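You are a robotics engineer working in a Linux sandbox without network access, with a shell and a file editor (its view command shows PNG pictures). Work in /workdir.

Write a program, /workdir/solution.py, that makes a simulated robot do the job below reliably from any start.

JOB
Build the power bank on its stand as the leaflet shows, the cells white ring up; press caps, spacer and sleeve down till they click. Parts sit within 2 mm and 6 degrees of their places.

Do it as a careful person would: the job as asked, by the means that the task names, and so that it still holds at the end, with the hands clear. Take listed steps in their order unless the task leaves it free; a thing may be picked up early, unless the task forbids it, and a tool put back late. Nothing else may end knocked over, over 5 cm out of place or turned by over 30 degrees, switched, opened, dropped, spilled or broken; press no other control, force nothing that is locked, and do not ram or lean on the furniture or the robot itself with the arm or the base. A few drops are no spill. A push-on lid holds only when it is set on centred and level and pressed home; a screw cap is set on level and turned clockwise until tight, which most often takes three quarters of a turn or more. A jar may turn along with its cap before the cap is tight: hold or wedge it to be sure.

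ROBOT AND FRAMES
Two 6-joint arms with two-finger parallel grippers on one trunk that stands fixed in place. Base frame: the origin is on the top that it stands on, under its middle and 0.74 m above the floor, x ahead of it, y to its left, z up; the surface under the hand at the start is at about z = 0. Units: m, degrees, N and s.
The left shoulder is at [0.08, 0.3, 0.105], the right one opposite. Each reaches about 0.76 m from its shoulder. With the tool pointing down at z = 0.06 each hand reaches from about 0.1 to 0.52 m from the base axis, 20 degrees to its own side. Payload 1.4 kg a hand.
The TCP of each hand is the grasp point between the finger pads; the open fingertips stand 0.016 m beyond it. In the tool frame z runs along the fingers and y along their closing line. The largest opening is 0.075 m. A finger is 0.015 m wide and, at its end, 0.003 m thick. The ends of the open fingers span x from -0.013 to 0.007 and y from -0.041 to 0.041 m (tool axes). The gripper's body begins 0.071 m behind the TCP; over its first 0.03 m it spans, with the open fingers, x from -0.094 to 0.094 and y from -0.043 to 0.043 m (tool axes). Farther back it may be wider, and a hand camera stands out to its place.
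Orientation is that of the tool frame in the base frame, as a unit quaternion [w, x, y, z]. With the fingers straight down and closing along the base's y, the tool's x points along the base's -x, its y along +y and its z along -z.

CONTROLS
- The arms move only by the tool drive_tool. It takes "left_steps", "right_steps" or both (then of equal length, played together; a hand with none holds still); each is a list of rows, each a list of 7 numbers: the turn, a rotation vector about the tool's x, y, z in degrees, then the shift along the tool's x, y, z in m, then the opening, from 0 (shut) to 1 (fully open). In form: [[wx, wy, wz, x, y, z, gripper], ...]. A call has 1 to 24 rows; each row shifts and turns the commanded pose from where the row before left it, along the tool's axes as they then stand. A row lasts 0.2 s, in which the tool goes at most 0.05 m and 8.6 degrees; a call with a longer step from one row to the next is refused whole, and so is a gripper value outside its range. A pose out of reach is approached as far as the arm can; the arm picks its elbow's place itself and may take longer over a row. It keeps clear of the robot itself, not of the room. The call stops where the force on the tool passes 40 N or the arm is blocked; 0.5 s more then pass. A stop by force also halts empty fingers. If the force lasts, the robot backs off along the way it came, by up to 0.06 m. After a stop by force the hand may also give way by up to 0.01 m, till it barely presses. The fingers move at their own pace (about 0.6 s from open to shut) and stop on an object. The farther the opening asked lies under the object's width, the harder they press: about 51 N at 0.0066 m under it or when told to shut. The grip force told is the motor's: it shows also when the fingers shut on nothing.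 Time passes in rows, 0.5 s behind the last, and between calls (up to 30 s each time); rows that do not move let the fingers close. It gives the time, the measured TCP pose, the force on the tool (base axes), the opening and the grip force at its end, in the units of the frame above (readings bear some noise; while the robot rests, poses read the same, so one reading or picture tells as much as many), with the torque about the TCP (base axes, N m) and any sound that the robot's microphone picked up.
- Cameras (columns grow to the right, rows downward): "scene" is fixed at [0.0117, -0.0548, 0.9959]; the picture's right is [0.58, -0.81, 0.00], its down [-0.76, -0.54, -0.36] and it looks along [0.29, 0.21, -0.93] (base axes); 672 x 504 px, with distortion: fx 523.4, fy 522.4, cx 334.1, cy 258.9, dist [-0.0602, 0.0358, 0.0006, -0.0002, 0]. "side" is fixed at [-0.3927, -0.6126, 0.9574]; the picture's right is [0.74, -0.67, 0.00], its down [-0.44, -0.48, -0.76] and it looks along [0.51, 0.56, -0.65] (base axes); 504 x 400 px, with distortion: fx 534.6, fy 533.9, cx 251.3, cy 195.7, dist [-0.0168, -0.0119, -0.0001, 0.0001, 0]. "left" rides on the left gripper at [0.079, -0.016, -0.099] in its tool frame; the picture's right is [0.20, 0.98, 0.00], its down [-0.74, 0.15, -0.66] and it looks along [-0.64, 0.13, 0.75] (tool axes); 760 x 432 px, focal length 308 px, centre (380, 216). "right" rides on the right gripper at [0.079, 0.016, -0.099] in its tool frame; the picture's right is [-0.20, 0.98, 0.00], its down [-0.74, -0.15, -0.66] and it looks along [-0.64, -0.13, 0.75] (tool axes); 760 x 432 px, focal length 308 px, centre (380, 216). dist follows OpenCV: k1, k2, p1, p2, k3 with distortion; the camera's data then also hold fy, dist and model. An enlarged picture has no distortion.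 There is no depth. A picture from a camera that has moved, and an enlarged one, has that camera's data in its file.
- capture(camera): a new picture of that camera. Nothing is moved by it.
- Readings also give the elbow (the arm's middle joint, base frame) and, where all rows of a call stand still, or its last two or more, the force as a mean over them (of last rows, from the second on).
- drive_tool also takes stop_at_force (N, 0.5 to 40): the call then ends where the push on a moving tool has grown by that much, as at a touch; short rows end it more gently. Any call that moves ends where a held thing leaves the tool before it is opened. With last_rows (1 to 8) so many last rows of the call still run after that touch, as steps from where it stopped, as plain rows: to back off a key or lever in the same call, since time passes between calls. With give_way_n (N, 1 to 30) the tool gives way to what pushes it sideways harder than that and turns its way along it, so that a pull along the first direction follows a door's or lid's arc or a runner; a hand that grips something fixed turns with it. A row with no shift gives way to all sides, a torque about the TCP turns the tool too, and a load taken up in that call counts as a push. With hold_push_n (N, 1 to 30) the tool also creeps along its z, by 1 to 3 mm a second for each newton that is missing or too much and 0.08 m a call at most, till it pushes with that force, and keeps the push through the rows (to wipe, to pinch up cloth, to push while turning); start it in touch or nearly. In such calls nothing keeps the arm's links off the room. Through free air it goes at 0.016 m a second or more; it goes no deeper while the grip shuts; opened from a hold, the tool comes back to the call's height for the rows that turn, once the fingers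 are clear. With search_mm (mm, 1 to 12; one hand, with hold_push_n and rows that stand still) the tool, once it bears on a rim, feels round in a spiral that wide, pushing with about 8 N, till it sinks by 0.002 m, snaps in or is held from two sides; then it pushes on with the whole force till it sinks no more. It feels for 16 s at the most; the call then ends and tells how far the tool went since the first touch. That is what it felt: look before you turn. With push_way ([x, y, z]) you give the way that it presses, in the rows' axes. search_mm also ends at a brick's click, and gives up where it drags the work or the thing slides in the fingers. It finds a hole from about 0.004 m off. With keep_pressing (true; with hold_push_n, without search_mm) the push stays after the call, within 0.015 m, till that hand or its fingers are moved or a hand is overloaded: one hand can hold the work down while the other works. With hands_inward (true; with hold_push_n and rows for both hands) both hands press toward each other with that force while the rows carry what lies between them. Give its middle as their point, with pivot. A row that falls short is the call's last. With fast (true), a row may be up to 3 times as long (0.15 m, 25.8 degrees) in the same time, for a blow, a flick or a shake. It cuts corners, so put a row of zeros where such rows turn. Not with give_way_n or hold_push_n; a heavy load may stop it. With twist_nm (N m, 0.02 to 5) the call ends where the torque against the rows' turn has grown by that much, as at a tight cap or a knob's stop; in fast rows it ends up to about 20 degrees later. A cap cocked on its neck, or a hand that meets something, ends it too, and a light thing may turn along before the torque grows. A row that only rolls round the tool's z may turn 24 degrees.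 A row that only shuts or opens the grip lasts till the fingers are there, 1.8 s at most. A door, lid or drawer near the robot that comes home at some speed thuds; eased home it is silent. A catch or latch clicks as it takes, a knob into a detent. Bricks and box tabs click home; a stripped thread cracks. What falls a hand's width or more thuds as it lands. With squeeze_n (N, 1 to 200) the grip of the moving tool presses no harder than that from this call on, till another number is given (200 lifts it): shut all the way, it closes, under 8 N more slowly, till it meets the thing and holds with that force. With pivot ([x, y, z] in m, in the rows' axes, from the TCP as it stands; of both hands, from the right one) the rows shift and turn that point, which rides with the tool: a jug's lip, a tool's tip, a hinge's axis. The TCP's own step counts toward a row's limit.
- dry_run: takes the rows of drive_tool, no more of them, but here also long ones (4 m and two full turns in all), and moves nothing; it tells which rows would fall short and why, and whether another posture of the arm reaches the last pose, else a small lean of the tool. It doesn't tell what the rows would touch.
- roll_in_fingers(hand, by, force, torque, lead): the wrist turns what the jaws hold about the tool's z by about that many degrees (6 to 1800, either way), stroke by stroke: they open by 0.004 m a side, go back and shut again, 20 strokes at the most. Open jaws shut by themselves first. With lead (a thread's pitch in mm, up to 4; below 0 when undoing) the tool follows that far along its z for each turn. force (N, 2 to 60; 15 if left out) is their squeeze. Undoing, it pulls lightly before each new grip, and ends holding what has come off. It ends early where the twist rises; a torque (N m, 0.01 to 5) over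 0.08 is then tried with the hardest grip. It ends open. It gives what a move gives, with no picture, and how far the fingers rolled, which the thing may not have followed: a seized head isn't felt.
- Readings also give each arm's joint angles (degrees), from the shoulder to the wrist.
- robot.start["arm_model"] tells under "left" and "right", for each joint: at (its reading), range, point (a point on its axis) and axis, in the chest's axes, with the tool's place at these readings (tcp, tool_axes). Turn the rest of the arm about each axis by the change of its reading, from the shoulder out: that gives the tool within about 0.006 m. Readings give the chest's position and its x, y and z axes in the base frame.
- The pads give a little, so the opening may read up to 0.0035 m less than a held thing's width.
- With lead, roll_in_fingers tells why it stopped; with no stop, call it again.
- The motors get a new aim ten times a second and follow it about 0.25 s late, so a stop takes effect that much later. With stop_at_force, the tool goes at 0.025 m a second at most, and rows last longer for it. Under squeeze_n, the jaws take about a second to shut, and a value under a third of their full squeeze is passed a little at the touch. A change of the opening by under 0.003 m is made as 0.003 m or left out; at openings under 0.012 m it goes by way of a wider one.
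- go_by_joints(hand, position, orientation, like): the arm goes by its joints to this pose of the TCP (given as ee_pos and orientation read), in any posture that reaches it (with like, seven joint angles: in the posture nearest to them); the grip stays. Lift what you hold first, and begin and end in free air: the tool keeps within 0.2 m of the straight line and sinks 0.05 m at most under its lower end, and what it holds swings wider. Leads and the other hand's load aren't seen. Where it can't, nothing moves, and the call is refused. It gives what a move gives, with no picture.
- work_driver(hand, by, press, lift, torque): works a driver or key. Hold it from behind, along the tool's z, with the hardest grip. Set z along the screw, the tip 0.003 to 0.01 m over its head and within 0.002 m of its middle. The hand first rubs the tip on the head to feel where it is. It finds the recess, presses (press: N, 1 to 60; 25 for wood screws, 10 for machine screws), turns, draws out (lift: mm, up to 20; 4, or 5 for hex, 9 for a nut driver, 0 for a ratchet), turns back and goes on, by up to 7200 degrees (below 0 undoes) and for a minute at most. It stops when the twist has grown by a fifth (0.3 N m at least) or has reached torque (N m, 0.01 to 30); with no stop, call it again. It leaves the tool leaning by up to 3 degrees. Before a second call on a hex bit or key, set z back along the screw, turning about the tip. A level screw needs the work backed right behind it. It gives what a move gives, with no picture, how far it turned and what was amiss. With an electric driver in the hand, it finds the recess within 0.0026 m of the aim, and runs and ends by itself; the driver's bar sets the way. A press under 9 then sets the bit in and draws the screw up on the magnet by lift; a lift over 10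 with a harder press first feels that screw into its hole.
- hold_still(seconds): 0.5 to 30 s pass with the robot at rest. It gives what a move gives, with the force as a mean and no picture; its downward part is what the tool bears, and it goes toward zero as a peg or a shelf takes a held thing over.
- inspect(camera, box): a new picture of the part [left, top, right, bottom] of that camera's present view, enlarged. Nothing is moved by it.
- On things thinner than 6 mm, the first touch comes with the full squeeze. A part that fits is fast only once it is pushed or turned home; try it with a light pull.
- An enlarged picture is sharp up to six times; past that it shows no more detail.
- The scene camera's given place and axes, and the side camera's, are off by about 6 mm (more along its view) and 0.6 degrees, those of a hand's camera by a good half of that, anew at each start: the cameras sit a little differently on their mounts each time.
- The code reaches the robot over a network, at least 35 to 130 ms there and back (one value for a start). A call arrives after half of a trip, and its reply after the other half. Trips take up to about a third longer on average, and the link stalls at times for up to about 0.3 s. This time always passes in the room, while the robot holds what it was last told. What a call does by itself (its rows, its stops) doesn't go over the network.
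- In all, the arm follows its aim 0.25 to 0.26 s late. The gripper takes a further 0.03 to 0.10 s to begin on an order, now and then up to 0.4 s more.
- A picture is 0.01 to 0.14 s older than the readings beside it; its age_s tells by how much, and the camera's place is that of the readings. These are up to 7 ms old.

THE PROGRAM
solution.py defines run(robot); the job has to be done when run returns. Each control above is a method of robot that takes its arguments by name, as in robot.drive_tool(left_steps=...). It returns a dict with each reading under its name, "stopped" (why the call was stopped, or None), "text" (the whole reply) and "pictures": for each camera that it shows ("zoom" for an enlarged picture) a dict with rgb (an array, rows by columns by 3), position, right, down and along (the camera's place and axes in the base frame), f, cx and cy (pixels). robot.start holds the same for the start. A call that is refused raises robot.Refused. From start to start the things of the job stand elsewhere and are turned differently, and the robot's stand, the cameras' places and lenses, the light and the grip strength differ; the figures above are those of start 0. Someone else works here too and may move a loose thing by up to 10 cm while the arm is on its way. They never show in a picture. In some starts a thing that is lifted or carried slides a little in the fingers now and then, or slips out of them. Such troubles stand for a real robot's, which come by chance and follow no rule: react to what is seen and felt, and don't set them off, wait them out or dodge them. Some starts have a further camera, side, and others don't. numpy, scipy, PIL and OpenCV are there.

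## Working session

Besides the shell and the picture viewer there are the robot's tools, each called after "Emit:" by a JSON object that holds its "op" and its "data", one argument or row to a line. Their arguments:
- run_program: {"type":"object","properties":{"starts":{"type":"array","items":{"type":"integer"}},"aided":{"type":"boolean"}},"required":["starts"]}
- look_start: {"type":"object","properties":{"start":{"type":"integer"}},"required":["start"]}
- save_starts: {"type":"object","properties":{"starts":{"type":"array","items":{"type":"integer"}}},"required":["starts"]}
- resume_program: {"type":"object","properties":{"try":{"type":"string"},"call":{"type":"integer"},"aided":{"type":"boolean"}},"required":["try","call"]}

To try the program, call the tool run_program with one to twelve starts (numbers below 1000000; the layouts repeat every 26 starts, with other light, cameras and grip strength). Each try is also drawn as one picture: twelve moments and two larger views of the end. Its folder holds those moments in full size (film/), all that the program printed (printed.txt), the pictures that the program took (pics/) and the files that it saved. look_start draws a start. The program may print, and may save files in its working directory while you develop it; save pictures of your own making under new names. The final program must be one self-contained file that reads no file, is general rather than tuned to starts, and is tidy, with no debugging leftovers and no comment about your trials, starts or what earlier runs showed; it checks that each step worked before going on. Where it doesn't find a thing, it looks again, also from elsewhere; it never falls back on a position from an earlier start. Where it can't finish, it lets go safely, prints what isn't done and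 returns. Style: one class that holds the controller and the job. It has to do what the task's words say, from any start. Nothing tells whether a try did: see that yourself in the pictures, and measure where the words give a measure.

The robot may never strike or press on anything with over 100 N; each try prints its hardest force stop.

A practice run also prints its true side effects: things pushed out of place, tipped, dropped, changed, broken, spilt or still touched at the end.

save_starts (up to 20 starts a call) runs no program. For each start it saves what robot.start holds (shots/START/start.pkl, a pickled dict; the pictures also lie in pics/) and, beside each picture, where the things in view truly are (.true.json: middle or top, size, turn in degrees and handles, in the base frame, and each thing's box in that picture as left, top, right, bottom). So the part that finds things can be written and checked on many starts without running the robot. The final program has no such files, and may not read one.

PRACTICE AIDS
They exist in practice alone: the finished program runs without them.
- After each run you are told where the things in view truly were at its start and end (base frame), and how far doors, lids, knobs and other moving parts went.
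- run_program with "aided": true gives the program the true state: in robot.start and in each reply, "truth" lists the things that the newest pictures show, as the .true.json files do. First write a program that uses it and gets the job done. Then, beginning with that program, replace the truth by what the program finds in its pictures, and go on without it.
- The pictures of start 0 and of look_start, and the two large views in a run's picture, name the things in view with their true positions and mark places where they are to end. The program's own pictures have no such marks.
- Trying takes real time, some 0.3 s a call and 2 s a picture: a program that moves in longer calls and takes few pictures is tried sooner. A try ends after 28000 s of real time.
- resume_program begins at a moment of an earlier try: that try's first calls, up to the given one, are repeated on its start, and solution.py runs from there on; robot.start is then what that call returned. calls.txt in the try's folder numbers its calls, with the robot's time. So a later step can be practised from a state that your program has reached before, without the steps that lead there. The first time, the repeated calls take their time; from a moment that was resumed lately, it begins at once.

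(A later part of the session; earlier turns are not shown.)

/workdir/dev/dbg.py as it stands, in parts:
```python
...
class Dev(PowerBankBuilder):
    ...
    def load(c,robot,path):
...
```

Emit:
{"op": "run_program", "data": {
  "starts": [284,285,286,287,288,289,290,291,292,293,294,295]
}}

```text
start 284: the program ran to its end; ended at 1042 s after 633 calls; force stops 0; side effects: none; picture: runs/099_start284/film.png
truly, at the start (base frame, m): steel assembly stand middle [0.404, 0.04, 0.009], turned 24.0 degrees; copper contact plate middle [0.295, 0.282, 0.015], turned -90.0 degrees; purple round cell middle [0.411, -0.31, 0.033], turned -80.0 degrees; purple round cell middle [0.262, 0.126, 0.033], turned -52.0 degrees; purple round cell middle [0.484, -0.252, 0.033], turned -3.0 degrees; purple round cell middle [0.286, -0.207, 0.033], turned -118.0 degrees; purple round cell middle [0.212, -0.057, 0.033], turned 90.0 degrees; red cell bridge middle [0.157, 0.112, 0.008], turned -149.0 degrees; green charger board middle [0.407, 0.283, 0.018], turned -90.0 degrees; black foot cap middle [0.239, 0.282, 0.018], turned -90.0 degrees; white cell spacer middle [0.179, -0.246, 0.011], turned 169.0 degrees; blue metal sleeve middle [0.441, -0.136, 0.043], turned -93.0 degrees; grey top cap middle [0.226, -0.005, 0.004], turned 171.0 degrees; orange dust cap middle [0.189, -0.316, 0.005], turned -86.0 degrees; orange dust cap middle [0.274, -0.067, 0.005], turned 21.0 degrees; long parts board middle [0.323, 0.283, 0.007], turned -90.0 degrees
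truly, at the end (base frame, m): steel assembly stand middle [0.404, 0.04, 0.009], turned 24.0 degrees; copper contact plate middle [0.403, 0.039, 0.021], turned -157.0 degrees; purple round cell middle [0.442, 0.056, 0.055], turned -147.0 degrees; purple round cell middle [0.366, 0.023, 0.055], turned -103.0 degrees; purple round cell middle [0.423, 0.048, 0.055], turned 50.0 degrees; purple round cell middle [0.404, 0.04, 0.055], turned -6.0 degrees; purple round cell middle [0.385, 0.031, 0.055], turned 120.0 degrees; red cell bridge middle [0.404, 0.04, 0.087], turned -156.0 degrees; green charger board middle [0.404, 0.039, 0.095], turned 24.0 degrees; black foot cap middle [0.404, 0.04, 0.019], turned -157.0 degrees; white cell spacer middle [0.404, 0.04, 0.032], turned 24.0 degrees; blue metal sleeve middle [0.404, 0.04, 0.062], turned -156.0 degrees; grey top cap middle [0.404, 0.04, 0.105], turned 24.0 degrees; orange dust cap middle [0.428, 0.05, 0.108], turned 23.0 degrees; orange dust cap middle [0.38, 0.029, 0.108], turned 23.0 degrees; long parts board middle [0.323, 0.283, 0.007], turned -90.0 degrees
board: the left arm was stopped: stopped in row 6 (left hand): the held thing left the tool; the commanded pose is now the measured one
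dust cap: the right arm was stopped: stopped in row 22 (right hand): the held thing left the tool; the commanded pose is now the measured one
All parts are fitted.

start 285: the program ran to its end; ended at 824 s after 512 calls; force stops 0; side effects: none; picture: runs/099_start285/film.png
truly, at the start (base frame, m): steel assembly stand middle [0.264, 0.1, 0.009], turned -90.0 degrees; copper contact plate middle [0.259, 0.317, 0.015], turned -96.0 degrees; purple round cell middle [0.393, 0.065, 0.033], turned 36.0 degrees; purple round cell middle [0.185, -0.212, 0.033], turned 161.0 degrees; purple round cell middle [0.331, 0.035, 0.033], turned 92.0 degrees; purple round cell middle [0.377, -0.138, 0.033], turned -107.0 degrees; purple round cell middle [0.14, 0.103, 0.033], turned 151.0 degrees; red cell bridge middle [0.386, 0.164, 0.008], turned -126.0 degrees; green charger board middle [0.37, 0.304, 0.018], turned -96.0 degrees; black foot cap middle [0.203, 0.323, 0.018], turned -96.0 degrees; white cell spacer middle [0.06, -0.145, 0.011], turned -60.0 degrees; blue metal sleeve middle [0.186, -0.119, 0.015], turned 176.0 degrees; grey top cap middle [0.058, 0.141, 0.004], turned -67.0 degrees; orange dust cap middle [0.266, -0.211, 0.005], turned 62.0 degrees; orange dust cap middle [0.21, -0.011, 0.005], turned -109.0 degrees; red parts bin middle [0.545, 0.397, 0.063], turned -94.0 degrees
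truly, at the end (base frame, m): steel assembly stand middle [0.264, 0.1, 0.009], turned -90.0 degrees; copper contact plate middle [0.264, 0.1, 0.021], turned 90.0 degrees; purple round cell middle [0.264, 0.1, 0.055], turned 57.0 degrees; purple round cell middle [0.264, 0.079, 0.055], turned 84.0 degrees; purple round cell middle [0.264, 0.058, 0.055], turned -162.0 degrees; red cell bridge middle [0.264, 0.1, 0.087], turned -90.0 degrees; green charger board middle [0.264, 0.1, 0.095], turned 90.0 degrees; black foot cap middle [0.264, 0.1, 0.019], turned 90.0 degrees; white cell spacer middle [0.264, 0.1, 0.032], turned -90.0 degrees; blue metal sleeve middle [0.264, 0.1, 0.062], turned 90.0 degrees; grey top cap middle [0.264, 0.1, 0.105], turned -90.0 degrees; orange dust cap middle [0.264, 0.074, 0.108], turned 90.0 degrees; orange dust cap middle [0.264, 0.126, 0.108], turned -90.0 degrees; long parts board middle [0.286, 0.314, 0.007], turned -96.0 degrees; teal phone back middle [0.274, -0.44, 0.031], turned -90.0 degrees; new socket board middle [0.239, -0.305, 0.015], turned -90.0 degrees
All parts are fitted.

start 286: the program ran to its end; ended at 794 s after 518 calls; force stops 0; side effects: none; picture: runs/099_start286/film.png
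truly, at the start (base frame, m): steel assembly stand middle [0.276, 0.114, 0.009], turned -171.0 degrees; copper contact plate middle [0.26, 0.334, 0.015], turned -116.0 degrees; purple round cell middle [0.047, 0.105, 0.033], turned 92.0 degrees; purple round cell middle [0.416, -0.122, 0.033], turned -12.0 degrees; purple round cell middle [0.447, 0.064, 0.033], turned 91.0 degrees; purple round cell middle [0.386, 0.137, 0.033], turned 151.0 degrees; purple round cell middle [0.454, 0.113, 0.033], turned 128.0 degrees; red cell bridge middle [0.466, 0.3, 0.008], turned -89.0 degrees; green charger board middle [0.361, 0.285, 0.018], turned -116.0 degrees; black foot cap middle [0.21, 0.358, 0.018], turned -116.0 degrees; white cell spacer middle [0.112, -0.001, 0.011], turned -58.0 degrees; blue metal sleeve middle [0.455, -0.024, 0.043], turned -94.0 degrees; grey top cap middle [0.205, -0.016, 0.004], turned -119.0 degrees; orange dust cap middle [0.258, -0.11, 0.005], turned 24.0 degrees; orange dust cap middle [0.125, 0.169, 0.005], turned -95.0 degrees; teal phone back middle [0.324, -0.39, 0.031], turned -90.0 degrees
truly, at the end (base frame, m): steel assembly stand middle [0.276, 0.114, 0.009], turned -171.0 degrees; copper contact plate middle [0.276, 0.114, 0.021], turned -172.0 degrees; purple round cell middle [0.318, 0.121, 0.055], turned 118.0 degrees; purple round cell middle [0.235, 0.107, 0.055], turned -43.0 degrees; purple round cell middle [0.256, 0.11, 0.055], turned 170.0 degrees; purple round cell middle [0.297, 0.117, 0.055], turned 173.0 degrees; purple round cell middle [0.276, 0.114, 0.055], turned -89.0 degrees; red cell bridge middle [0.276, 0.114, 0.087], turned 9.0 degrees; green charger board middle [0.277, 0.114, 0.095], turned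 -171.0 degrees; black foot cap middle [0.276, 0.114, 0.019], turned -171.0 degrees; white cell spacer middle [0.276, 0.114, 0.032], turned 9.0 degrees; blue metal sleeve middle [0.276, 0.114, 0.062], turned 9.0 degrees; grey top cap middle [0.276, 0.114, 0.105], turned 9.0 degrees; orange dust cap middle [0.251, 0.11, 0.108], turned 10.0 degrees; orange dust cap middle [0.302, 0.118, 0.108], turned 10.0 degrees; long parts board middle [0.285, 0.321, 0.007], turned -116.0 degrees
sleeve: the sleeve is not home
All parts are fitted.

start 287: the program ran to its end; ended at 866 s after 535 calls; force stops 0; side effects: none; picture: runs/099_start287/film.png
truly, at the start (base frame, m): steel assembly stand middle [0.281, 0.144, 0.009], turned 89.0 degrees; copper contact plate middle [0.244, 0.339, 0.015], turned -101.0 degrees; purple round cell middle [0.206, 0.196, 0.033], turned 35.0 degrees; purple round cell middle [0.276, -0.154, 0.033], turned -83.0 degrees; purple round cell middle [0.242, -0.079, 0.033], turned 174.0 degrees; purple round cell middle [0.368, 0.077, 0.033], turned 75.0 degrees; purple round cell middle [0.297, -0.052, 0.033], turned -24.0 degrees; red cell bridge middle [0.444, 0.143, 0.008], turned 62.0 degrees; green charger board middle [0.354, 0.319, 0.018], turned -101.0 degrees; black foot cap middle [0.189, 0.35, 0.018], turned -101.0 degrees; white cell spacer middle [0.441, -0.136, 0.011], turned -135.0 degrees; blue metal sleeve middle [0.17, -0.16, 0.015], turned 4.0 degrees; grey top cap middle [0.189, 0.002, 0.004], turned 163.0 degrees; orange dust cap middle [0.109, 0.181, 0.005], turned 170.0 degrees; orange dust cap middle [0.133, -0.069, 0.005], turned -91.0 degrees; teal phone back middle [0.324, -0.39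, 0.031], turned -90.0 degrees
truly, at the end (base frame, m): steel assembly stand middle [0.281, 0.144, 0.009], turned 89.0 degrees; copper contact plate middle [0.281, 0.144, 0.021], turned -92.0 degrees; purple round cell middle [0.28, 0.102, 0.055], turned -41.0 degrees; purple round cell middle [0.281, 0.144, 0.055], turned -97.0 degrees; purple round cell middle [0.281, 0.123, 0.055], turned -49.0 degrees; purple round cell middle [0.282, 0.165, 0.055], turned 48.0 degrees; red cell bridge middle [0.281, 0.144, 0.087], turned 88.0 degrees; green charger board middle [0.281, 0.144, 0.095], turned -92.0 degrees; black foot cap middle [0.281, 0.144, 0.019], turned 89.0 degrees; white cell spacer middle [0.281, 0.144, 0.032], turned -91.0 degrees; blue metal sleeve middle [0.281, 0.144, 0.062], turned -91.0 degrees; grey top cap middle [0.281, 0.144, 0.105], turned 89.0 degrees; orange dust cap middle [0.281, 0.118, 0.108], turned 87.0 degrees; orange dust cap middle [0.282, 0.17, 0.108], turned -93.0 degrees; long parts board middle [0.271, 0.334, 0.007], turned -101.0 degrees; teal phone back middle [0.324, -0.39, 0.031], turned -90.0 degrees
foot cap: the left arm was stopped: stopped in row 6 (left hand): the held thing left the tool; the commanded pose is now the measured one
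All parts are fitted.

start 288: the program ran to its end; ended at 1338 s after 838 calls; force stops 0; side effects: none; picture: runs/099_start288/film.png
truly, at the start (base frame, m): steel assembly stand middle [0.301, 0.261, 0.009], turned -92.0 degrees; copper contact plate middle [0.209, 0.465, 0.015], turned -84.0 degrees; purple round cell middle [0.212, -0.078, 0.033], turned 80.0 degrees; purple round cell middle [0.283, 0.053, 0.033], turned -93.0 degrees; purple round cell middle [0.141, 0.137, 0.033], turned -8.0 degrees; purple round cell middle [0.164, 0.002, 0.033], turned 98.0 degrees; purple round cell middle [0.126, 0.182, 0.033], turned -138.0 degrees; red cell bridge middle [0.193, 0.174, 0.008], turned -97.0 degrees; green charger board middle [0.32, 0.478, 0.018], turned -84.0 degrees; black foot cap middle [0.153, 0.459, 0.018], turned -84.0 degrees; white cell spacer middle [0.412, 0.278, 0.011], turned -64.0 degrees; blue metal sleeve middle [0.438, 0.111, 0.015], turned 113.0 degrees; grey top cap middle [0.141, 0.066, 0.004], turned 12.0 degrees; orange dust cap middle [0.531, -0.021, 0.005], turned 69.0 degrees; orange dust cap middle [0.18, 0.275, 0.005], turned 147.0 degrees; teal phone back middle [0.324, -0.29, 0.031], turned -90.0 degrees
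truly, at the end (base frame, m): steel assembly stand middle [0.301, 0.261, 0.009], turned -92.0 degrees; copper contact plate middle [0.301, 0.261, 0.021], turned -92.0 degrees; purple round cell middle [0.3, 0.218, 0.055], turned 123.0 degrees; purple round cell middle [0.301, 0.26, 0.055], turned 86.0 degrees; purple round cell middle [0.303, 0.302, 0.055], turned 139.0 degrees; purple round cell middle [0.302, 0.281, 0.055], turned -84.0 degrees; purple round cell middle [0.3, 0.239, 0.055], turned -28.0 degrees; red cell bridge middle [0.301, 0.261, 0.087], turned -93.0 degrees; green charger board middle [0.301, 0.261, 0.095], turned -93.0 degrees; black foot cap middle [0.301, 0.261, 0.019], turned -93.0 degrees; white cell spacer middle [0.301, 0.261, 0.032], turned 88.0 degrees; blue metal sleeve middle [0.301, 0.261, 0.062], turned 87.0 degrees; grey top cap middle [0.301, 0.261, 0.105], turned 87.0 degrees; orange dust cap middle [0.303, 0.287, 0.108], turned 87.0 degrees; orange dust cap middle [0.3, 0.235, 0.108], turned 87.0 degrees; long parts board middle [0.237, 0.468, 0.007], turned -84.0 degrees
bridge: the left arm was stopped: stopped in row 7 (left hand): the held thing left the tool; the commanded pose is now the measured one
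dust cap: the dust cap is not where it was
dust cap: the left arm was stopped: stopped in row 24 (left hand): the held thing left the tool; the commanded pose is now the measured one
dust cap: the left arm was stopped: stopped in row 12 (left hand): the held thing left the tool; the commanded pose is now the measured one
All parts are fitted.

start 289: the program ran to its end; ended at 1008 s after 675 calls; force stops 0; side effects: none; picture: runs/099_start289/film.png
truly, at the start (base frame, m): steel assembly stand middle [0.344, 0.017, 0.009], turned 171.0 degrees; copper contact plate middle [0.31, 0.269, 0.015], turned -64.0 degrees; purple round cell middle [0.209, -0.342, 0.033], turned 149.0 degrees; purple round cell middle [0.22, -0.251, 0.033], turned -8.0 degrees; purple round cell middle [0.238, -0.086, 0.033], turned 64.0 degrees; purple round cell middle [0.517, -0.208, 0.033], turned 88.0 degrees; purple round cell middle [0.46, -0.06, 0.033], turned 162.0 degrees; red cell bridge middle [0.254, 0.128, 0.008], turned 10.0 degrees; green charger board middle [0.41, 0.319, 0.018], turned -64.0 degrees; black foot cap middle [0.259, 0.244, 0.018], turned -64.0 degrees; white cell spacer middle [0.114, 0.006, 0.011], turned 109.0 degrees; blue metal sleeve middle [0.421, -0.2, 0.043], turned -84.0 degrees; grey top cap middle [0.128, -0.16, 0.004], turned -98.0 degrees; orange dust cap middle [0.408, -0.288, 0.005], turned 164.0 degrees; orange dust cap middle [0.235, 0.036, 0.005], turned -135.0 degrees; long parts board middle [0.335, 0.282, 0.007], turned -64.0 degrees
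truly, at the end (base frame, m): steel assembly stand middle [0.344, 0.017, 0.009], turned 171.0 degrees; copper contact plate middle [0.344, 0.017, 0.021], turned -10.0 degrees; purple round cell middle [0.344, 0.017, 0.055], turned 10.0 degrees; purple round cell middle [0.323, 0.02, 0.055], turned 131.0 degrees; purple round cell middle [0.303, 0.024, 0.055], turned 75.0 degrees; purple round cell middle [0.385, 0.01, 0.055], turned 87.0 degrees; purple round cell middle [0.365, 0.014, 0.055], turned 83.0 degrees; red cell bridge middle [0.344, 0.017, 0.087], turned -9.0 degrees; green charger board middle [0.344, 0.017, 0.095], turned -9.0 degrees; black foot cap middle [0.344, 0.017, 0.019], turned -10.0 degrees; white cell spacer middle [0.344, 0.017, 0.032], turned 171.0 degrees; blue metal sleeve middle [0.344, 0.017, 0.062], turned 171.0 degrees; grey top cap middle [0.344, 0.017, 0.105], turned -9.0 degrees; orange dust cap middle [0.318, 0.021, 0.108], turned 169.0 degrees; orange dust cap middle [0.369, 0.012, 0.108], turned -9.0 degrees; long parts board middle [0.335, 0.282, 0.007], turned -64.0 degrees
sleeve: the sleeve is not home
top cap: the top cap is not where it was
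top cap: the top cap does not go in
top cap: the left arm was stopped: stopped in row 11 (left hand): the held thing left the tool; the commanded pose is now the measured one
All parts are fitted.

start 290: the program ran to its end; ended at 746 s after 472 calls; force stops 0; side effects: none; picture: runs/099_start290/film.png
truly, at the start (base frame, m): steel assembly stand middle [0.28, 0.231, 0.009], turned -18.0 degrees; copper contact plate middle [0.242, 0.439, 0.015], turned -113.0 degrees; purple round cell middle [0.317, -0.061, 0.033], turned 24.0 degrees; purple round cell middle [0.257, 0.129, 0.033], turned -9.0 degrees; purple round cell middle [0.16, 0.179, 0.033], turned -43.0 degrees; purple round cell middle [0.447, -0.128, 0.033], turned 123.0 degrees; purple round cell middle [0.083, 0.127, 0.033], turned 55.0 degrees; red cell bridge middle [0.294, 0.418, 0.013], turned -113.0 degrees; green charger board middle [0.345, 0.396, 0.018], turned -113.0 degrees; black foot cap middle [0.19, 0.461, 0.018], turned -113.0 degrees; white cell spacer middle [0.438, 0.386, 0.011], turned 79.0 degrees; blue metal sleeve middle [0.439, 0.014, 0.015], turned -88.0 degrees; grey top cap middle [0.165, 0.04, 0.004], turned -46.0 degrees; orange dust cap middle [0.183, 0.124, 0.005], turned 48.0 degrees; orange dust cap middle [0.469, 0.245, 0.005], turned 119.0 degrees; teal phone back middle [0.324, -0.29, 0.031], turned -90.0 degrees
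truly, at the end (base frame, m): steel assembly stand middle [0.28, 0.232, 0.009], turned -18.0 degrees; copper contact plate middle [0.28, 0.232, 0.021], turned 162.0 degrees; purple round cell middle [0.26, 0.238, 0.055], turned -60.0 degrees; purple round cell middle [0.32, 0.219, 0.055], turned 22.0 degrees; purple round cell middle [0.28, 0.231, 0.055], turned -42.0 degrees; purple round cell middle [0.24, 0.244, 0.055], turned -62.0 degrees; purple round cell middle [0.3, 0.225, 0.055], turned 121.0 degrees; red cell bridge middle [0.28, 0.232, 0.087], turned 163.0 degrees; green charger board middle [0.28, 0.231, 0.095], turned 163.0 degrees; black foot cap middle [0.28, 0.232, 0.019], turned 162.0 degrees; white cell spacer middle [0.28, 0.232, 0.032], turned -18.0 degrees; blue metal sleeve middle [0.28, 0.232, 0.062], turned -17.0 degrees; grey top cap middle [0.28, 0.232, 0.105], turned -17.0 degrees; orange dust cap middle [0.255, 0.239, 0.108], turned -18.0 degrees; orange dust cap middle [0.305, 0.224, 0.108], turned -18.0 degrees; long parts board middle [0.268, 0.428, 0.007], turned -113.0 degrees
All parts are fitted.

start 291: the program ran to its end; ended at 896 s after 546 calls; force stops 0; side effects: none; picture: runs/099_start291/film.png
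truly, at the start (base frame, m): steel assembly stand middle [0.318, 0.335, 0.009], turned -91.0 degrees; copper contact plate middle [0.286, 0.569, 0.015], turned -87.0 degrees; purple round cell middle [0.171, 0.199, 0.033], turned -99.0 degrees; purple round cell middle [0.305, 0.218, 0.033], turned 109.0 degrees; purple round cell middle [0.231, 0.149, 0.033], turned 70.0 degrees; purple round cell middle [0.312, 0.041, 0.033], turned 33.0 degrees; purple round cell middle [0.438, 0.341, 0.033], turned -170.0 degrees; red cell bridge middle [0.097, 0.527, 0.008], turned 76.0 degrees; green charger board middle [0.397, 0.576, 0.018], turned -87.0 degrees; black foot cap middle [0.23, 0.566, 0.018], turned -87.0 degrees; white cell spacer middle [0.158, 0.018, 0.011], turned -1.0 degrees; blue metal sleeve middle [0.474, 0.081, 0.015], turned 163.0 degrees; grey top cap middle [0.167, 0.395, 0.004], turned 63.0 degrees; orange dust cap middle [0.239, 0.377, 0.005], turned -22.0 degrees; teal phone back middle [0.324, -0.19, 0.031], turned -90.0 degrees; black cell holder middle [0.354, 0.155, 0.008], turned -90.0 degrees
truly, at the end (base frame, m): steel assembly stand middle [0.318, 0.335, 0.009], turned -91.0 degrees; purple round cell middle [0.319, 0.378, 0.055], turned -59.0 degrees; purple round cell middle [0.318, 0.315, 0.055], turned 52.0 degrees; purple round cell middle [0.317, 0.294, 0.055], turned 47.0 degrees; purple round cell middle [0.318, 0.336, 0.055], turned 2.0 degrees; purple round cell middle [0.319, 0.357, 0.055], turned 50.0 degrees; red cell bridge middle [0.318, 0.336, 0.087], turned 89.0 degrees; green charger board middle [0.318, 0.336, 0.095], turned -91.0 degrees; white cell spacer middle [0.318, 0.335, 0.032], turned -91.0 degrees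; blue metal sleeve middle [0.318, 0.335, 0.062], turned -91.0 degrees; grey top cap middle [0.318, 0.335, 0.105], turned -91.0 degrees; orange dust cap middle [0.319, 0.361, 0.108], turned 88.0 degrees; orange dust cap middle [0.318, 0.309, 0.108], turned 88.0 degrees; long parts board middle [0.314, 0.571, 0.007], turned -87.0 degrees; teal phone back middle [0.324, -0.19, 0.031], turned -90.0 degrees; black cell holder middle [0.354, 0.155, 0.008], turned -90.0 degrees
spacer: the spacer is not where it was
All parts are fitted.

start 292: the program ran to its end; ended at 1005 s after 600 calls; force stops 0; side effects: none; picture: runs/099_start292/film.png
truly, at the start (base frame, m): steel assembly stand middle [0.152, 0.047, 0.009], turned -100.0 degrees; copper contact plate middle [0.221, 0.375, 0.015], turned -111.0 degrees; purple round cell middle [0.408, -0.216, 0.033], turned -64.0 degrees; purple round cell middle [0.172, 0.18, 0.033], turned 27.0 degrees; purple round cell middle [0.311, 0.065, 0.033], turned 11.0 degrees; purple round cell middle [0.445, 0.039, 0.033], turned -39.0 degrees; purple round cell middle [0.435, 0.179, 0.033], turned 121.0 degrees; red cell bridge middle [0.249, 0.29, 0.013], turned -104.0 degrees; green charger board middle [0.325, 0.335, 0.018], turned -111.0 degrees; black foot cap middle [0.169, 0.395, 0.018], turned -111.0 degrees; white cell spacer middle [0.404, 0.132, 0.011], turned -174.0 degrees; blue metal sleeve middle [0.448, -0.114, 0.015], turned 77.0 degrees; grey top cap middle [0.13, -0.125, 0.004], turned 173.0 degrees; orange dust cap middle [0.142, -0.066, 0.005], turned 106.0 degrees; orange dust cap middle [0.294, 0.007, 0.005], turned 112.0 degrees; teal phone back middle [0.324, -0.39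, 0.031], turned -90.0 degrees
truly, at the end (base frame, m): steel assembly stand middle [0.152, 0.047, 0.009], turned -100.0 degrees; copper contact plate middle [0.151, 0.047, 0.021], turned 79.0 degrees; purple round cell middle [0.159, 0.089, 0.055], turned -26.0 degrees; purple round cell middle [0.148, 0.027, 0.055], turned 78.0 degrees; purple round cell middle [0.144, 0.006, 0.055], turned -22.0 degrees; purple round cell middle [0.156, 0.068, 0.055], turned 139.0 degrees; purple round cell middle [0.152, 0.047, 0.055], turned 126.0 degrees; red cell bridge middle [0.152, 0.047, 0.087], turned 80.0 degrees; green charger board middle [0.152, 0.047, 0.095], turned 80.0 degrees; black foot cap middle [0.152, 0.047, 0.019], turned 80.0 degrees; white cell spacer middle [0.152, 0.047, 0.032], turned 80.0 degrees; blue metal sleeve middle [0.152, 0.047, 0.062], turned 80.0 degrees; grey top cap middle [0.152, 0.047, 0.105], turned 79.0 degrees; orange dust cap middle [0.147, 0.022, 0.108], turned 79.0 degrees; orange dust cap middle [0.156, 0.073, 0.108], turned 79.0 degrees; long parts board middle [0.247, 0.365, 0.007], turned -111.0 degrees
dust cap: the dust cap does not go in
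All parts are fitted.

start 293: the program ran to its end; ended at 774 s after 475 calls; force stops 0; side effects: none; picture: runs/099_start293/film.png
truly, at the start (base frame, m): steel assembly stand middle [0.318, 0.161, 0.009], turned -81.0 degrees; copper contact plate middle [0.313, 0.38, 0.015], turned -100.0 degrees; purple round cell middle [0.403, 0.179, 0.033], turned 179.0 degrees; purple round cell middle [0.423, -0.139, 0.033], turned -53.0 degrees; purple round cell middle [0.296, 0.011, 0.033], turned -2.0 degrees; purple round cell middle [0.207, 0.113, 0.033], turned -73.0 degrees; purple round cell middle [0.188, 0.162, 0.033], turned 14.0 degrees; red cell bridge middle [0.368, 0.37, 0.013], turned -100.0 degrees; green charger board middle [0.423, 0.36, 0.018], turned -100.0 degrees; black foot cap middle [0.258, 0.389, 0.018], turned -100.0 degrees; white cell spacer middle [0.195, -0.037, 0.011], turned -93.0 degrees; blue metal sleeve middle [0.456, 0.192, 0.043], turned -101.0 degrees; grey top cap middle [0.149, -0.167, 0.004], turned -111.0 degrees; orange dust cap middle [0.25, -0.141, 0.005], turned -69.0 degrees; orange dust cap middle [0.099, 0.118, 0.005], turned -65.0 degrees; long parts board middle [0.341, 0.375, 0.007], turned -100.0 degrees
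truly, at the end (base frame, m): steel assembly stand middle [0.318, 0.161, 0.009], turned -81.0 degrees; copper contact plate middle [0.318, 0.161, 0.021], turned 98.0 degrees; purple round cell middle [0.318, 0.161, 0.055], turned -126.0 degrees; purple round cell middle [0.312, 0.202, 0.055], turned 7.0 degrees; purple round cell middle [0.315, 0.181, 0.055], turned 61.0 degrees; purple round cell middle [0.325, 0.119, 0.055], turned 12.0 degrees; purple round cell middle [0.322, 0.14, 0.055], turned 81.0 degrees; red cell bridge middle [0.318, 0.161, 0.087], turned 99.0 degrees; green charger board middle [0.319, 0.161, 0.095], turned 99.0 degrees; black foot cap middle [0.318, 0.161, 0.019], turned 99.0 degrees; white cell spacer middle [0.318, 0.161, 0.032], turned -81.0 degrees; blue metal sleeve middle [0.318, 0.161, 0.062], turned 99.0 degrees; grey top cap middle [0.318, 0.161, 0.105], turned -81.0 degrees; orange dust cap middle [0.322, 0.135, 0.108], turned -81.0 degrees; orange dust cap middle [0.314, 0.187, 0.108], turned -80.0 degrees; long parts board middle [0.341, 0.375, 0.007], turned -100.0 degrees
All parts are fitted.

start 294: the program ran to its end; ended at 964 s after 631 calls; force stops 0; side effects: none; picture: runs/099_start294/film.png
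truly, at the start (base frame, m): steel assembly stand middle [0.333, 0.049, 0.009], turned -94.0 degrees; copper contact plate middle [0.297, 0.247, 0.015], turned -95.0 degrees; purple round cell middle [-0.005, -0.161, 0.033], turned -149.0 degrees; purple round cell middle [0.153, -0.16, 0.033], turned -177.0 degrees; purple round cell middle [0.276, -0.065, 0.033], turned 93.0 degrees; purple round cell middle [0.141, 0.006, 0.033], turned 80.0 degrees; purple round cell middle [0.446, -0.124, 0.033], turned 169.0 degrees; red cell bridge middle [0.361, 0.216, 0.013], turned 78.0 degrees; green charger board middle [0.409, 0.238, 0.018], turned -95.0 degrees; black foot cap middle [0.241, 0.252, 0.018], turned -95.0 degrees; white cell spacer middle [0.442, -0.025, 0.011], turned -117.0 degrees; blue metal sleeve middle [0.193, -0.277, 0.015], turned 87.0 degrees; grey top cap middle [0.294, -0.188, 0.004], turned -88.0 degrees; orange dust cap middle [0.216, 0.065, 0.005], turned 85.0 degrees; orange dust cap middle [0.182, 0.052, 0.005], turned -18.0 degrees; long parts board middle [0.325, 0.245, 0.007], turned -95.0 degrees
truly, at the end (base frame, m): steel assembly stand middle [0.333, 0.049, 0.009], turned -94.0 degrees; copper contact plate middle [0.332, 0.049, 0.021], turned 86.0 degrees; purple round cell middle [0.336, 0.091, 0.055], turned -73.0 degrees; purple round cell middle [0.333, 0.049, 0.055], turned 163.0 degrees; purple round cell middle [0.329, 0.008, 0.055], turned 140.0 degrees; purple round cell middle [0.335, 0.07, 0.055], turned -136.0 degrees; red cell bridge middle [0.333, 0.049, 0.087], turned -95.0 degrees; green charger board middle [0.333, 0.05, 0.095], turned -95.0 degrees; black foot cap middle [0.333, 0.049, 0.019], turned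 85.0 degrees; white cell spacer middle [0.333, 0.049, 0.032], turned -95.0 degrees; blue metal sleeve middle [0.333, 0.049, 0.062], turned 85.0 degrees; grey top cap middle [0.333, 0.049, 0.105], turned -95.0 degrees; orange dust cap middle [0.331, 0.024, 0.108], turned 85.0 degrees; orange dust cap middle [0.335, 0.075, 0.108], turned -95.0 degrees; long parts board middle [0.325, 0.245, 0.007], turned -95.0 degrees; teal phone back middle [0.324, -0.49, 0.031], turned -90.0 degrees
sleeve: the sleeve was not caught
All parts are fitted.

start 295: the program ran to its end; ended at 951 s after 551 calls; force stops 0; side effects: none; picture: runs/099_start295/film.png
truly, at the start (base frame, m): steel assembly stand middle [0.172, 0.127, 0.009], turned -121.0 degrees; copper contact plate middle [0.31, 0.319, 0.015], turned -95.0 degrees; purple round cell middle [0.274, 0.178, 0.033], turned 35.0 degrees; purple round cell middle [0.123, -0.041, 0.033], turned 92.0 degrees; purple round cell middle [0.258, -0.184, 0.033], turned 173.0 degrees; purple round cell middle [0.444, -0.098, 0.033], turned 151.0 degrees; purple round cell middle [0.278, -0.11, 0.033], turned -120.0 degrees; red cell bridge middle [0.149, 0.386, 0.008], turned 14.0 degrees; green charger board middle [0.422, 0.31, 0.018], turned -95.0 degrees; black foot cap middle [0.255, 0.324, 0.018], turned -95.0 degrees; white cell spacer middle [0.367, 0.149, 0.011], turned -124.0 degrees; blue metal sleeve middle [0.428, 0.021, 0.015], turned 91.0 degrees; grey top cap middle [0.249, -0.042, 0.004], turned 3.0 degrees; orange dust cap middle [0.126, -0.117, 0.005], turned 121.0 degrees; orange dust cap middle [0.372, -0.208, 0.005], turned 31.0 degrees; long parts board middle [0.338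, 0.317, 0.007], turned -95.0 degrees
truly, at the end (base frame, m): steel assembly stand middle [0.172, 0.127, 0.009], turned -121.0 degrees; copper contact plate middle [0.172, 0.127, 0.021], turned 58.0 degrees; purple round cell middle [0.15, 0.091, 0.055], turned 8.0 degrees; purple round cell middle [0.161, 0.109, 0.055], turned 87.0 degrees; purple round cell middle [0.172, 0.127, 0.055], turned 74.0 degrees; red cell bridge middle [0.172, 0.127, 0.087], turned -121.0 degrees; green charger board middle [0.172, 0.127, 0.095], turned 59.0 degrees; black foot cap middle [0.172, 0.127, 0.019], turned -121.0 degrees; white cell spacer middle [0.172, 0.127, 0.032], turned -121.0 degrees; blue metal sleeve middle [0.172, 0.127, 0.062], turned -121.0 degrees; grey top cap middle [0.172, 0.127, 0.105], turned -121.0 degrees; orange dust cap middle [0.158, 0.105, 0.108], turned 58.0 degrees; orange dust cap middle [0.185, 0.149, 0.108], turned 58.0 degrees; long parts board middle [0.338, 0.317, 0.007], turned -95.0 degrees; teal phone back middle [0.324, -0.39, 0.031], turned -90.0 degrees; new socket board middle [0.289, -0.255, 0.015], turned -90.0 degrees
bridge: the left arm was stopped: stopped in row 8 (left hand): the held thing left the tool; the commanded pose is now the measured one
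All parts are fitted.
```

```bash
cd /workdir && export OMP_NUM_THREADS=1 && python3 - <<'E'
import cv2,numpy as np,glob,json
A=[];B=[]
for s in range(284,296):
    fs=sorted(glob.glob(f'runs/099_start{s}/pics/*zoom.png'),key=lambda f:int(f.split('/')[-1].split('_')[0]))
    ims=[(f,cv2.imread(f)) for f in fs]; ims=[(f,a) for f,a in ims if a.shape[1]!=672]
    sc=[]
    for f,a in ims:
        b,g,r=cv2.resize(a,(190,108)).astype(float).transpose(2,0,1)
        red=((r>2*g)&(r>2*b)&(r>60))[15:80,75:115].sum(); pur=((b>1.6*g)&(r>1.15*g)&(b>r)&(b>40)).sum()
        sc.append((red,pur))
    sc=np.array(sc); ok=np.flatnonzero((sc[:,0]>60)&(sc[:,1]>150))
    ok=[k for k in ok if k>len(ims)*.4]
    k=next((k for k in ok if json.load(open(ims[k][0][:-3]+'json')).get('f',308)<330),ok[0])
    a=cv2.resize(ims[k][1],(760,432))[0:300,150:610].copy(); cv2.putText(a,str(s),(5,22),0,.8,(0,255,255),2); A.append(a)
cv2.imwrite('v/a.png',np.vstack([np.hstack(A[i:i+4]) for i in range(0,12,4)]))
for s in range(284,296):
    fs=sorted(glob.glob(f'runs/099_start{s}/pics/*scene.png'),key=lambda f:int(f.split('/')[-1].split('_')[0]))
    a=cv2.resize(cv2.imread(fs[-1]),(460,345)); cv2.putText(a,str(s),(5,22),0,.8,(0,255,255),2); B.append(a)
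cv2.imwrite('v/b.png',np.vstack([np.hstack(B[i:i+4]) for i in range(0,12,4)]))
E
cmp solution.py dev/cand_099.py && echo same
```

```text
same
```

View /workdir/v/a.png

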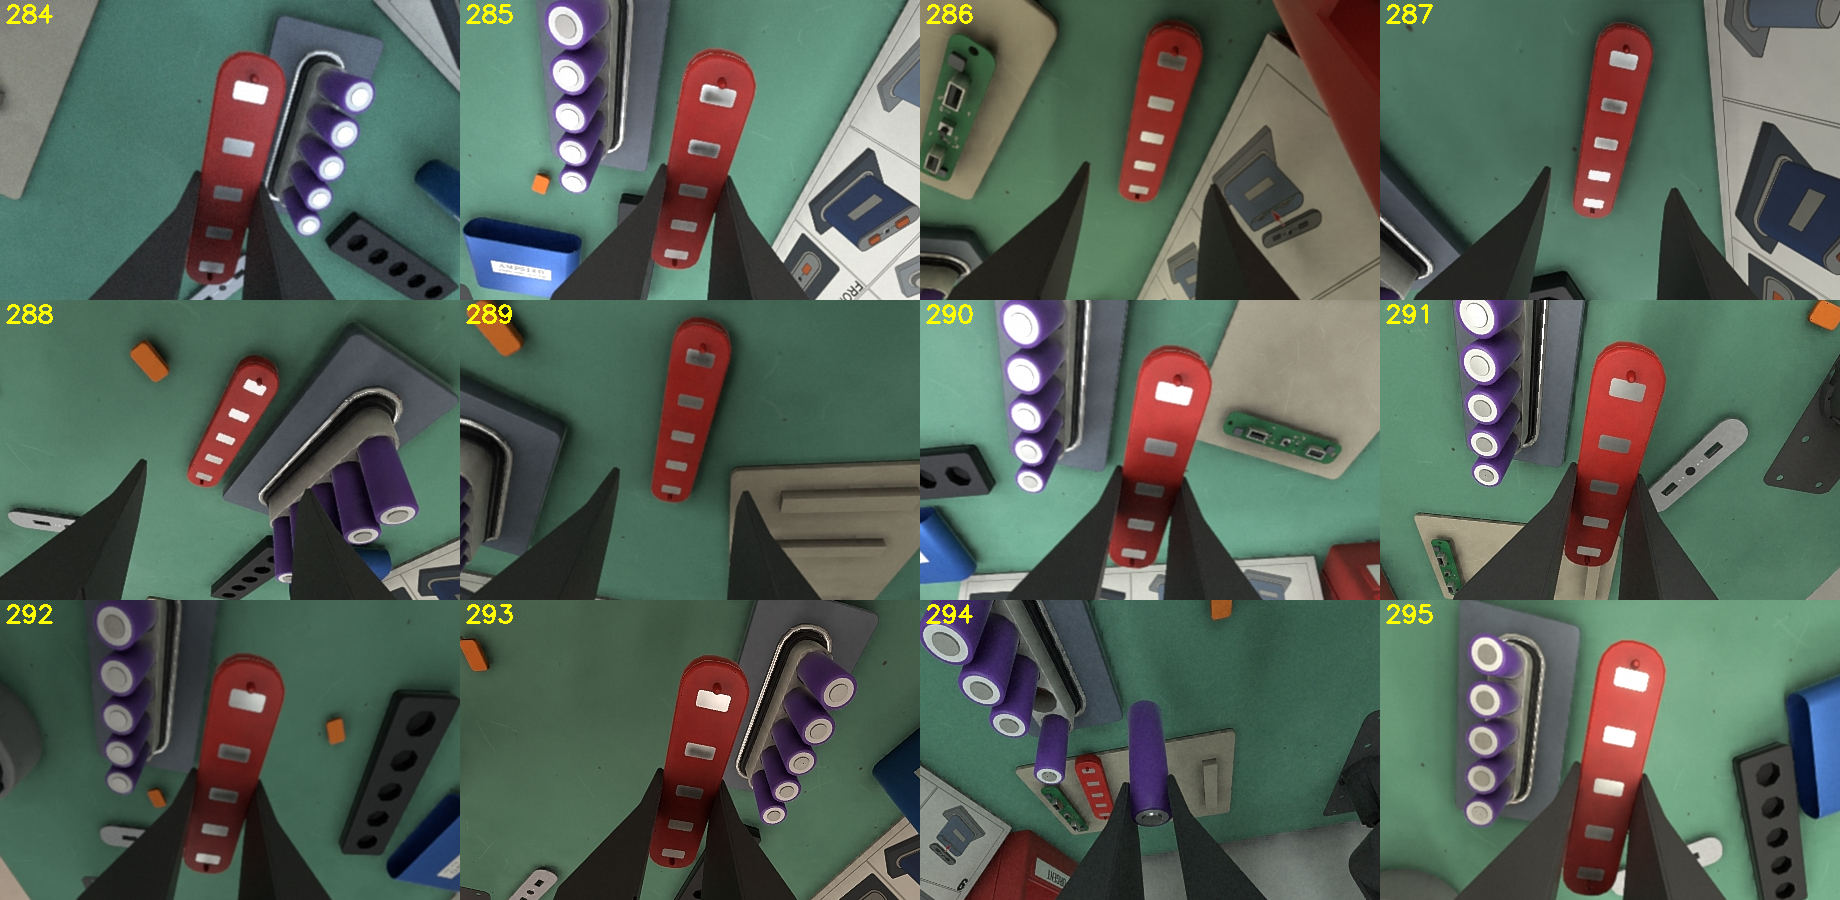

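View /workdir/v/b.png

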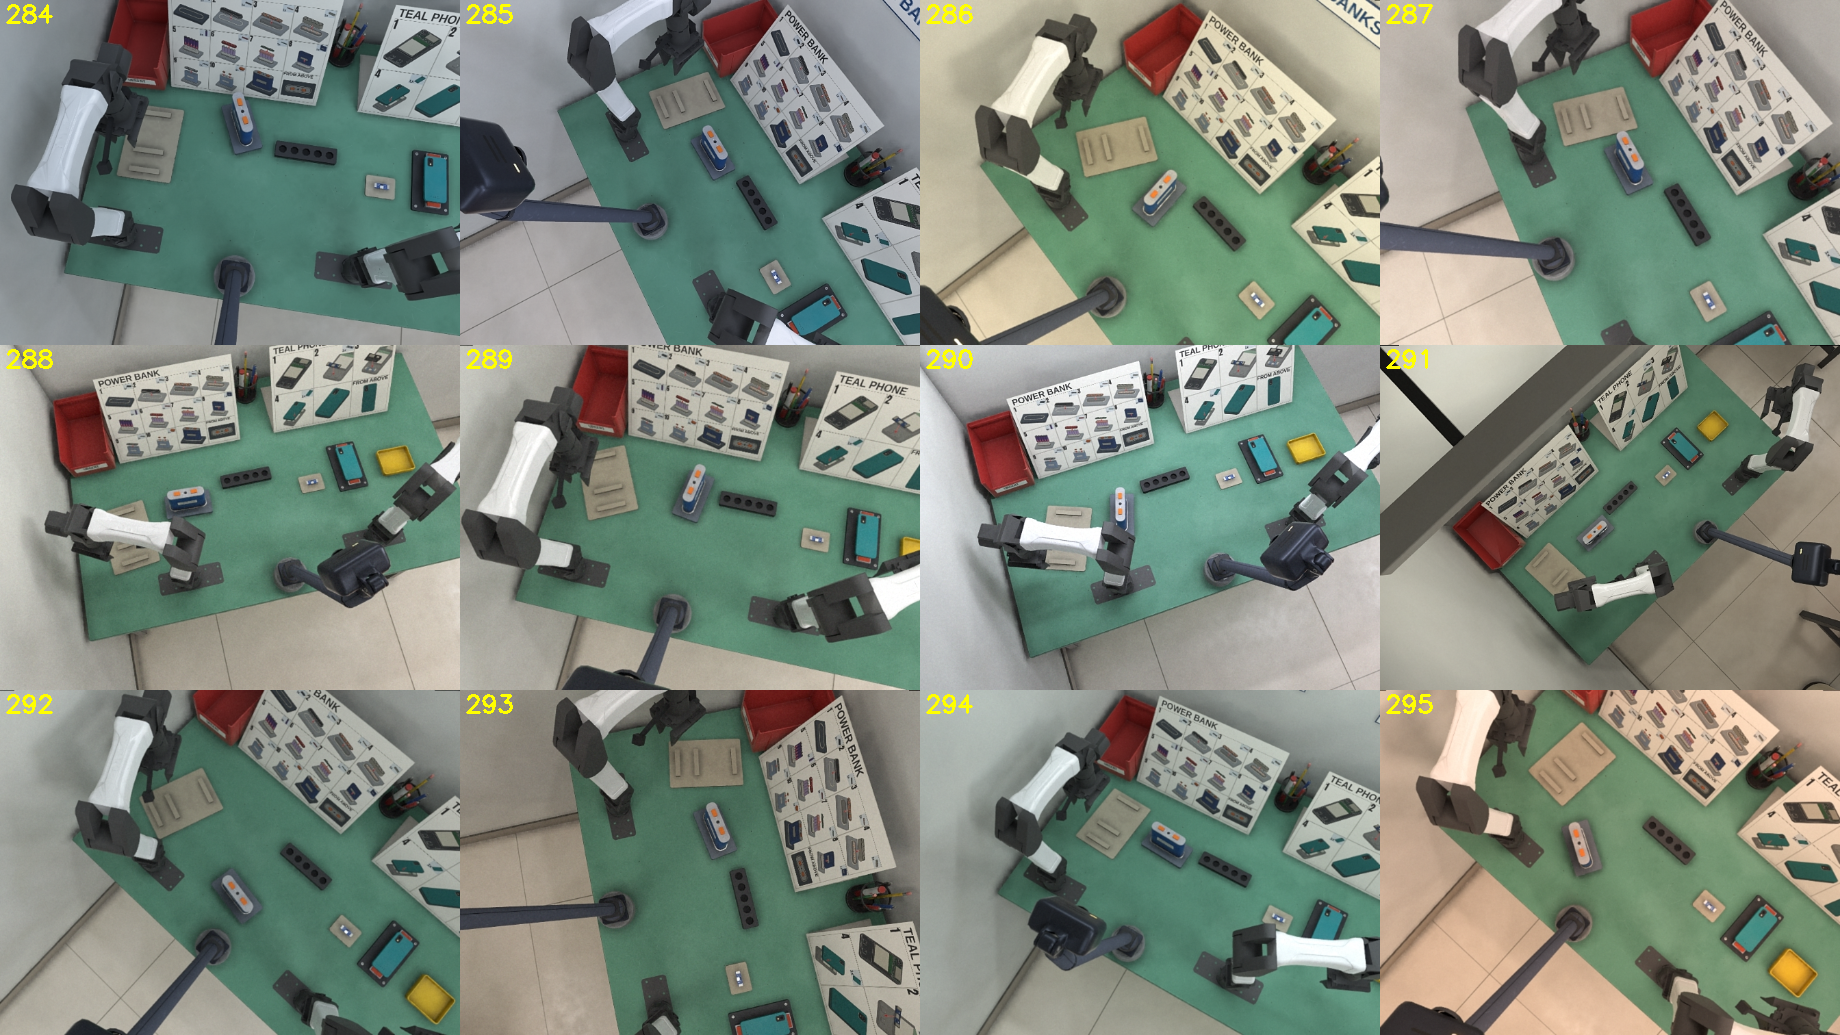

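```bash
cd /workdir && export OMP_NUM_THREADS=1 && python3 - <<'E'
import cv2,numpy as np,glob
rows=[]
for s in (286,287,288,289,294):
    fs=sorted(glob.glob(f'runs/099_start{s}/pics/*zoom.png'),key=lambda f:int(f.split('/')[-1].split('_')[0]))
    ims=[a for a in map(cv2.imread,fs) if a.shape[1]!=672]; ok=[]
    for k,a in enumerate(ims):
        b,g,r=cv2.resize(a,(190,108)).astype(float).transpose(2,0,1)
        if ((r>2*g)&(r>2*b)&(r>60))[10:60,85:112].sum()>250 and ((b>1.6*g)&(r>1.15*g)&(b>r)&(b>40)).sum()>200: ok.append(k)
    row=[cv2.resize(ims[k],(456,259)) for k in (ok+ok[-1:]*4)[:4]]
    cv2.putText(row[0],str(s),(5,22),0,.8,(0,255,255),2); rows.append(np.hstack(row))
cv2.imwrite('v/a.png',np.vstack(rows))
E
grep -nE "open\(|import |note\(|pickle|truth" solution.py; grep -nE "^class |^def run" solution.py; grep -niE "#.*(start [0-9]|trial|run [0-9]|earlier)" solution.py
```

```text
2:import itertools
3:from types import SimpleNamespace as Record
5:import cv2
6:import numpy as np
7:from scipy.linalg import block_diag
8:from scipy.ndimage import binary_closing, binary_opening, distance_transform_edt, grey_opening, map_coordinates
9:from scipy.spatial import ConvexHull
10:from scipy.spatial.transform import Rotation
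1025:class Trouble(Exception):
1029:class PowerBankBuilder:
2795:def run(robot):
```

View /workdir/v/a.png

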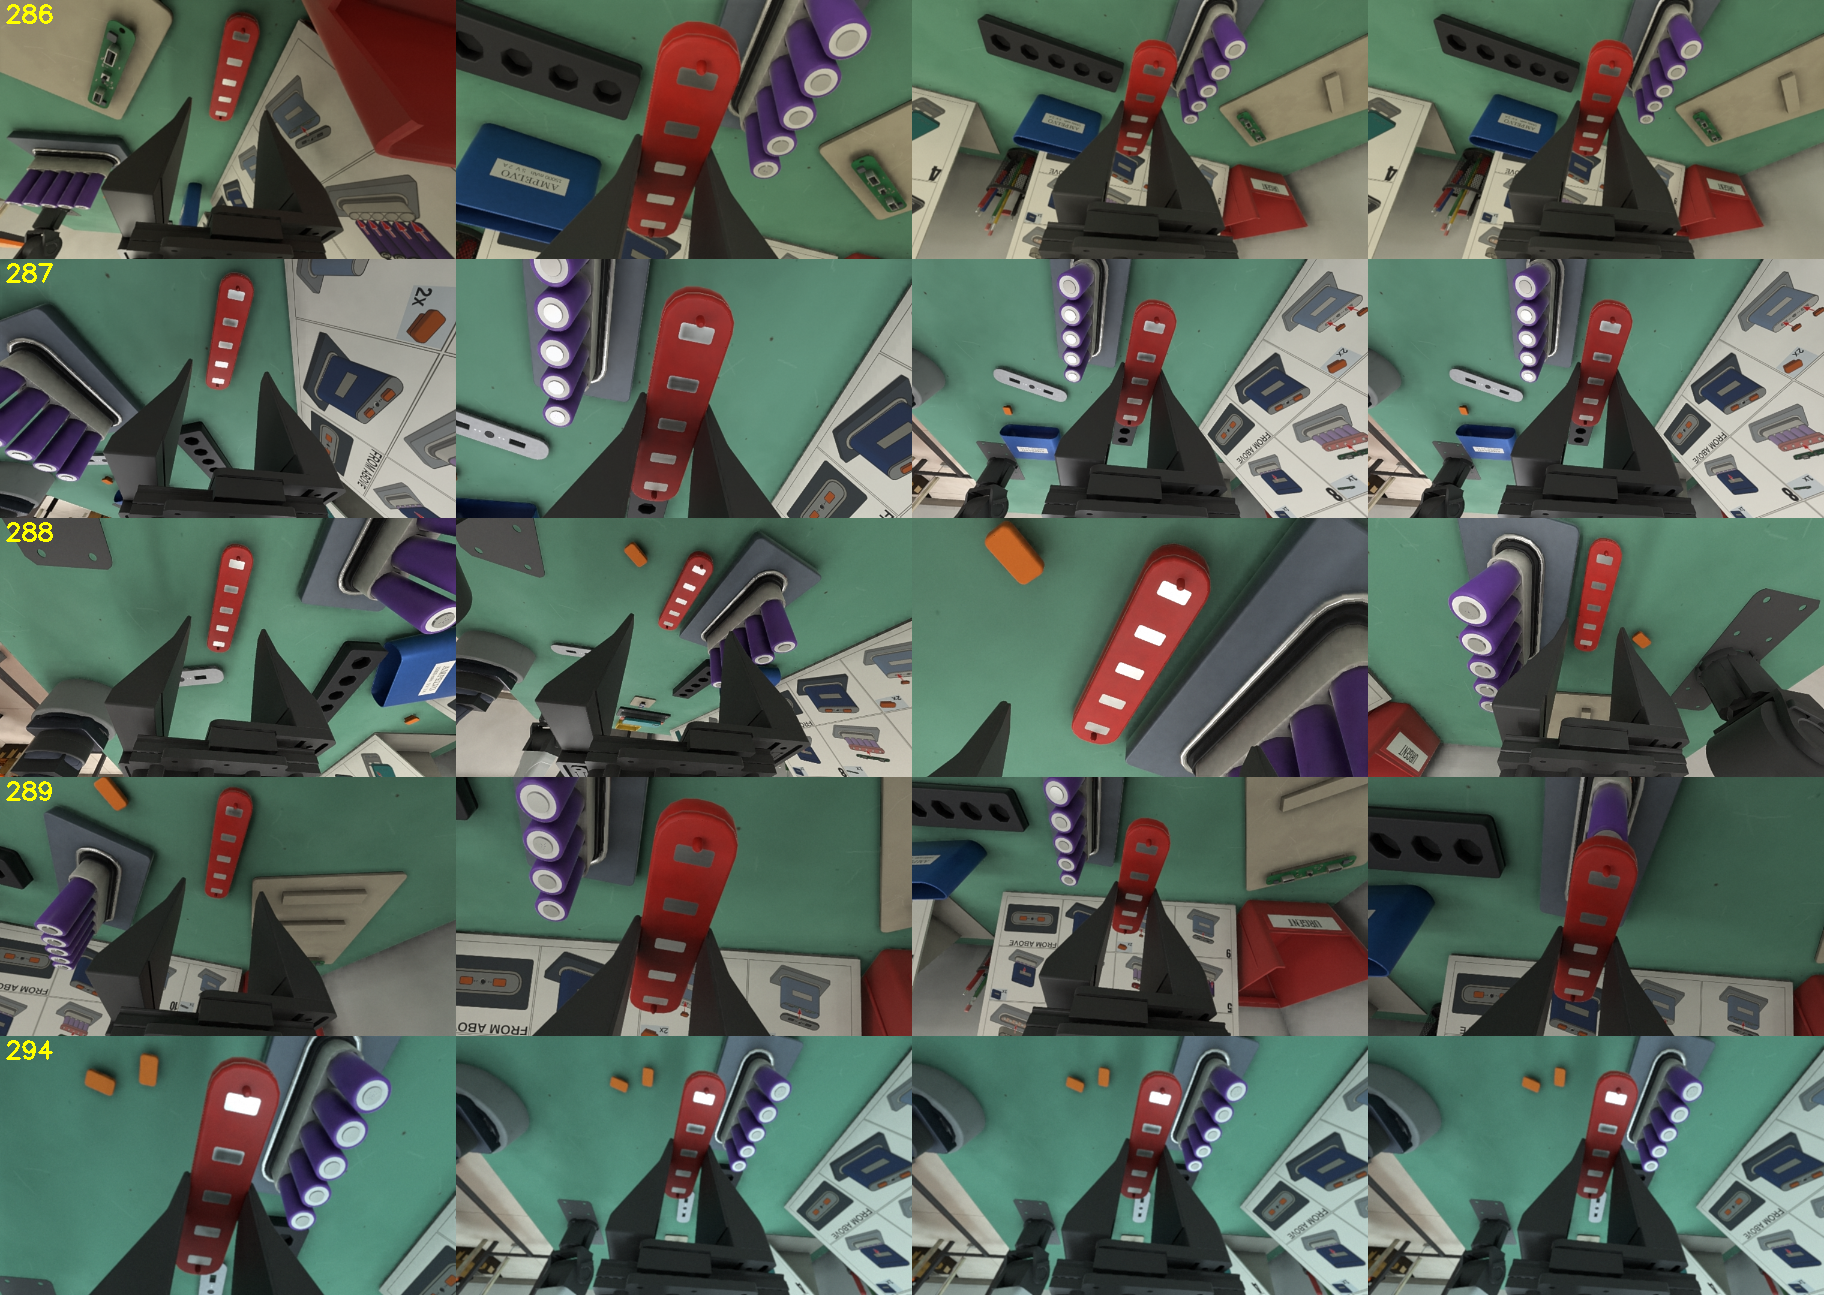

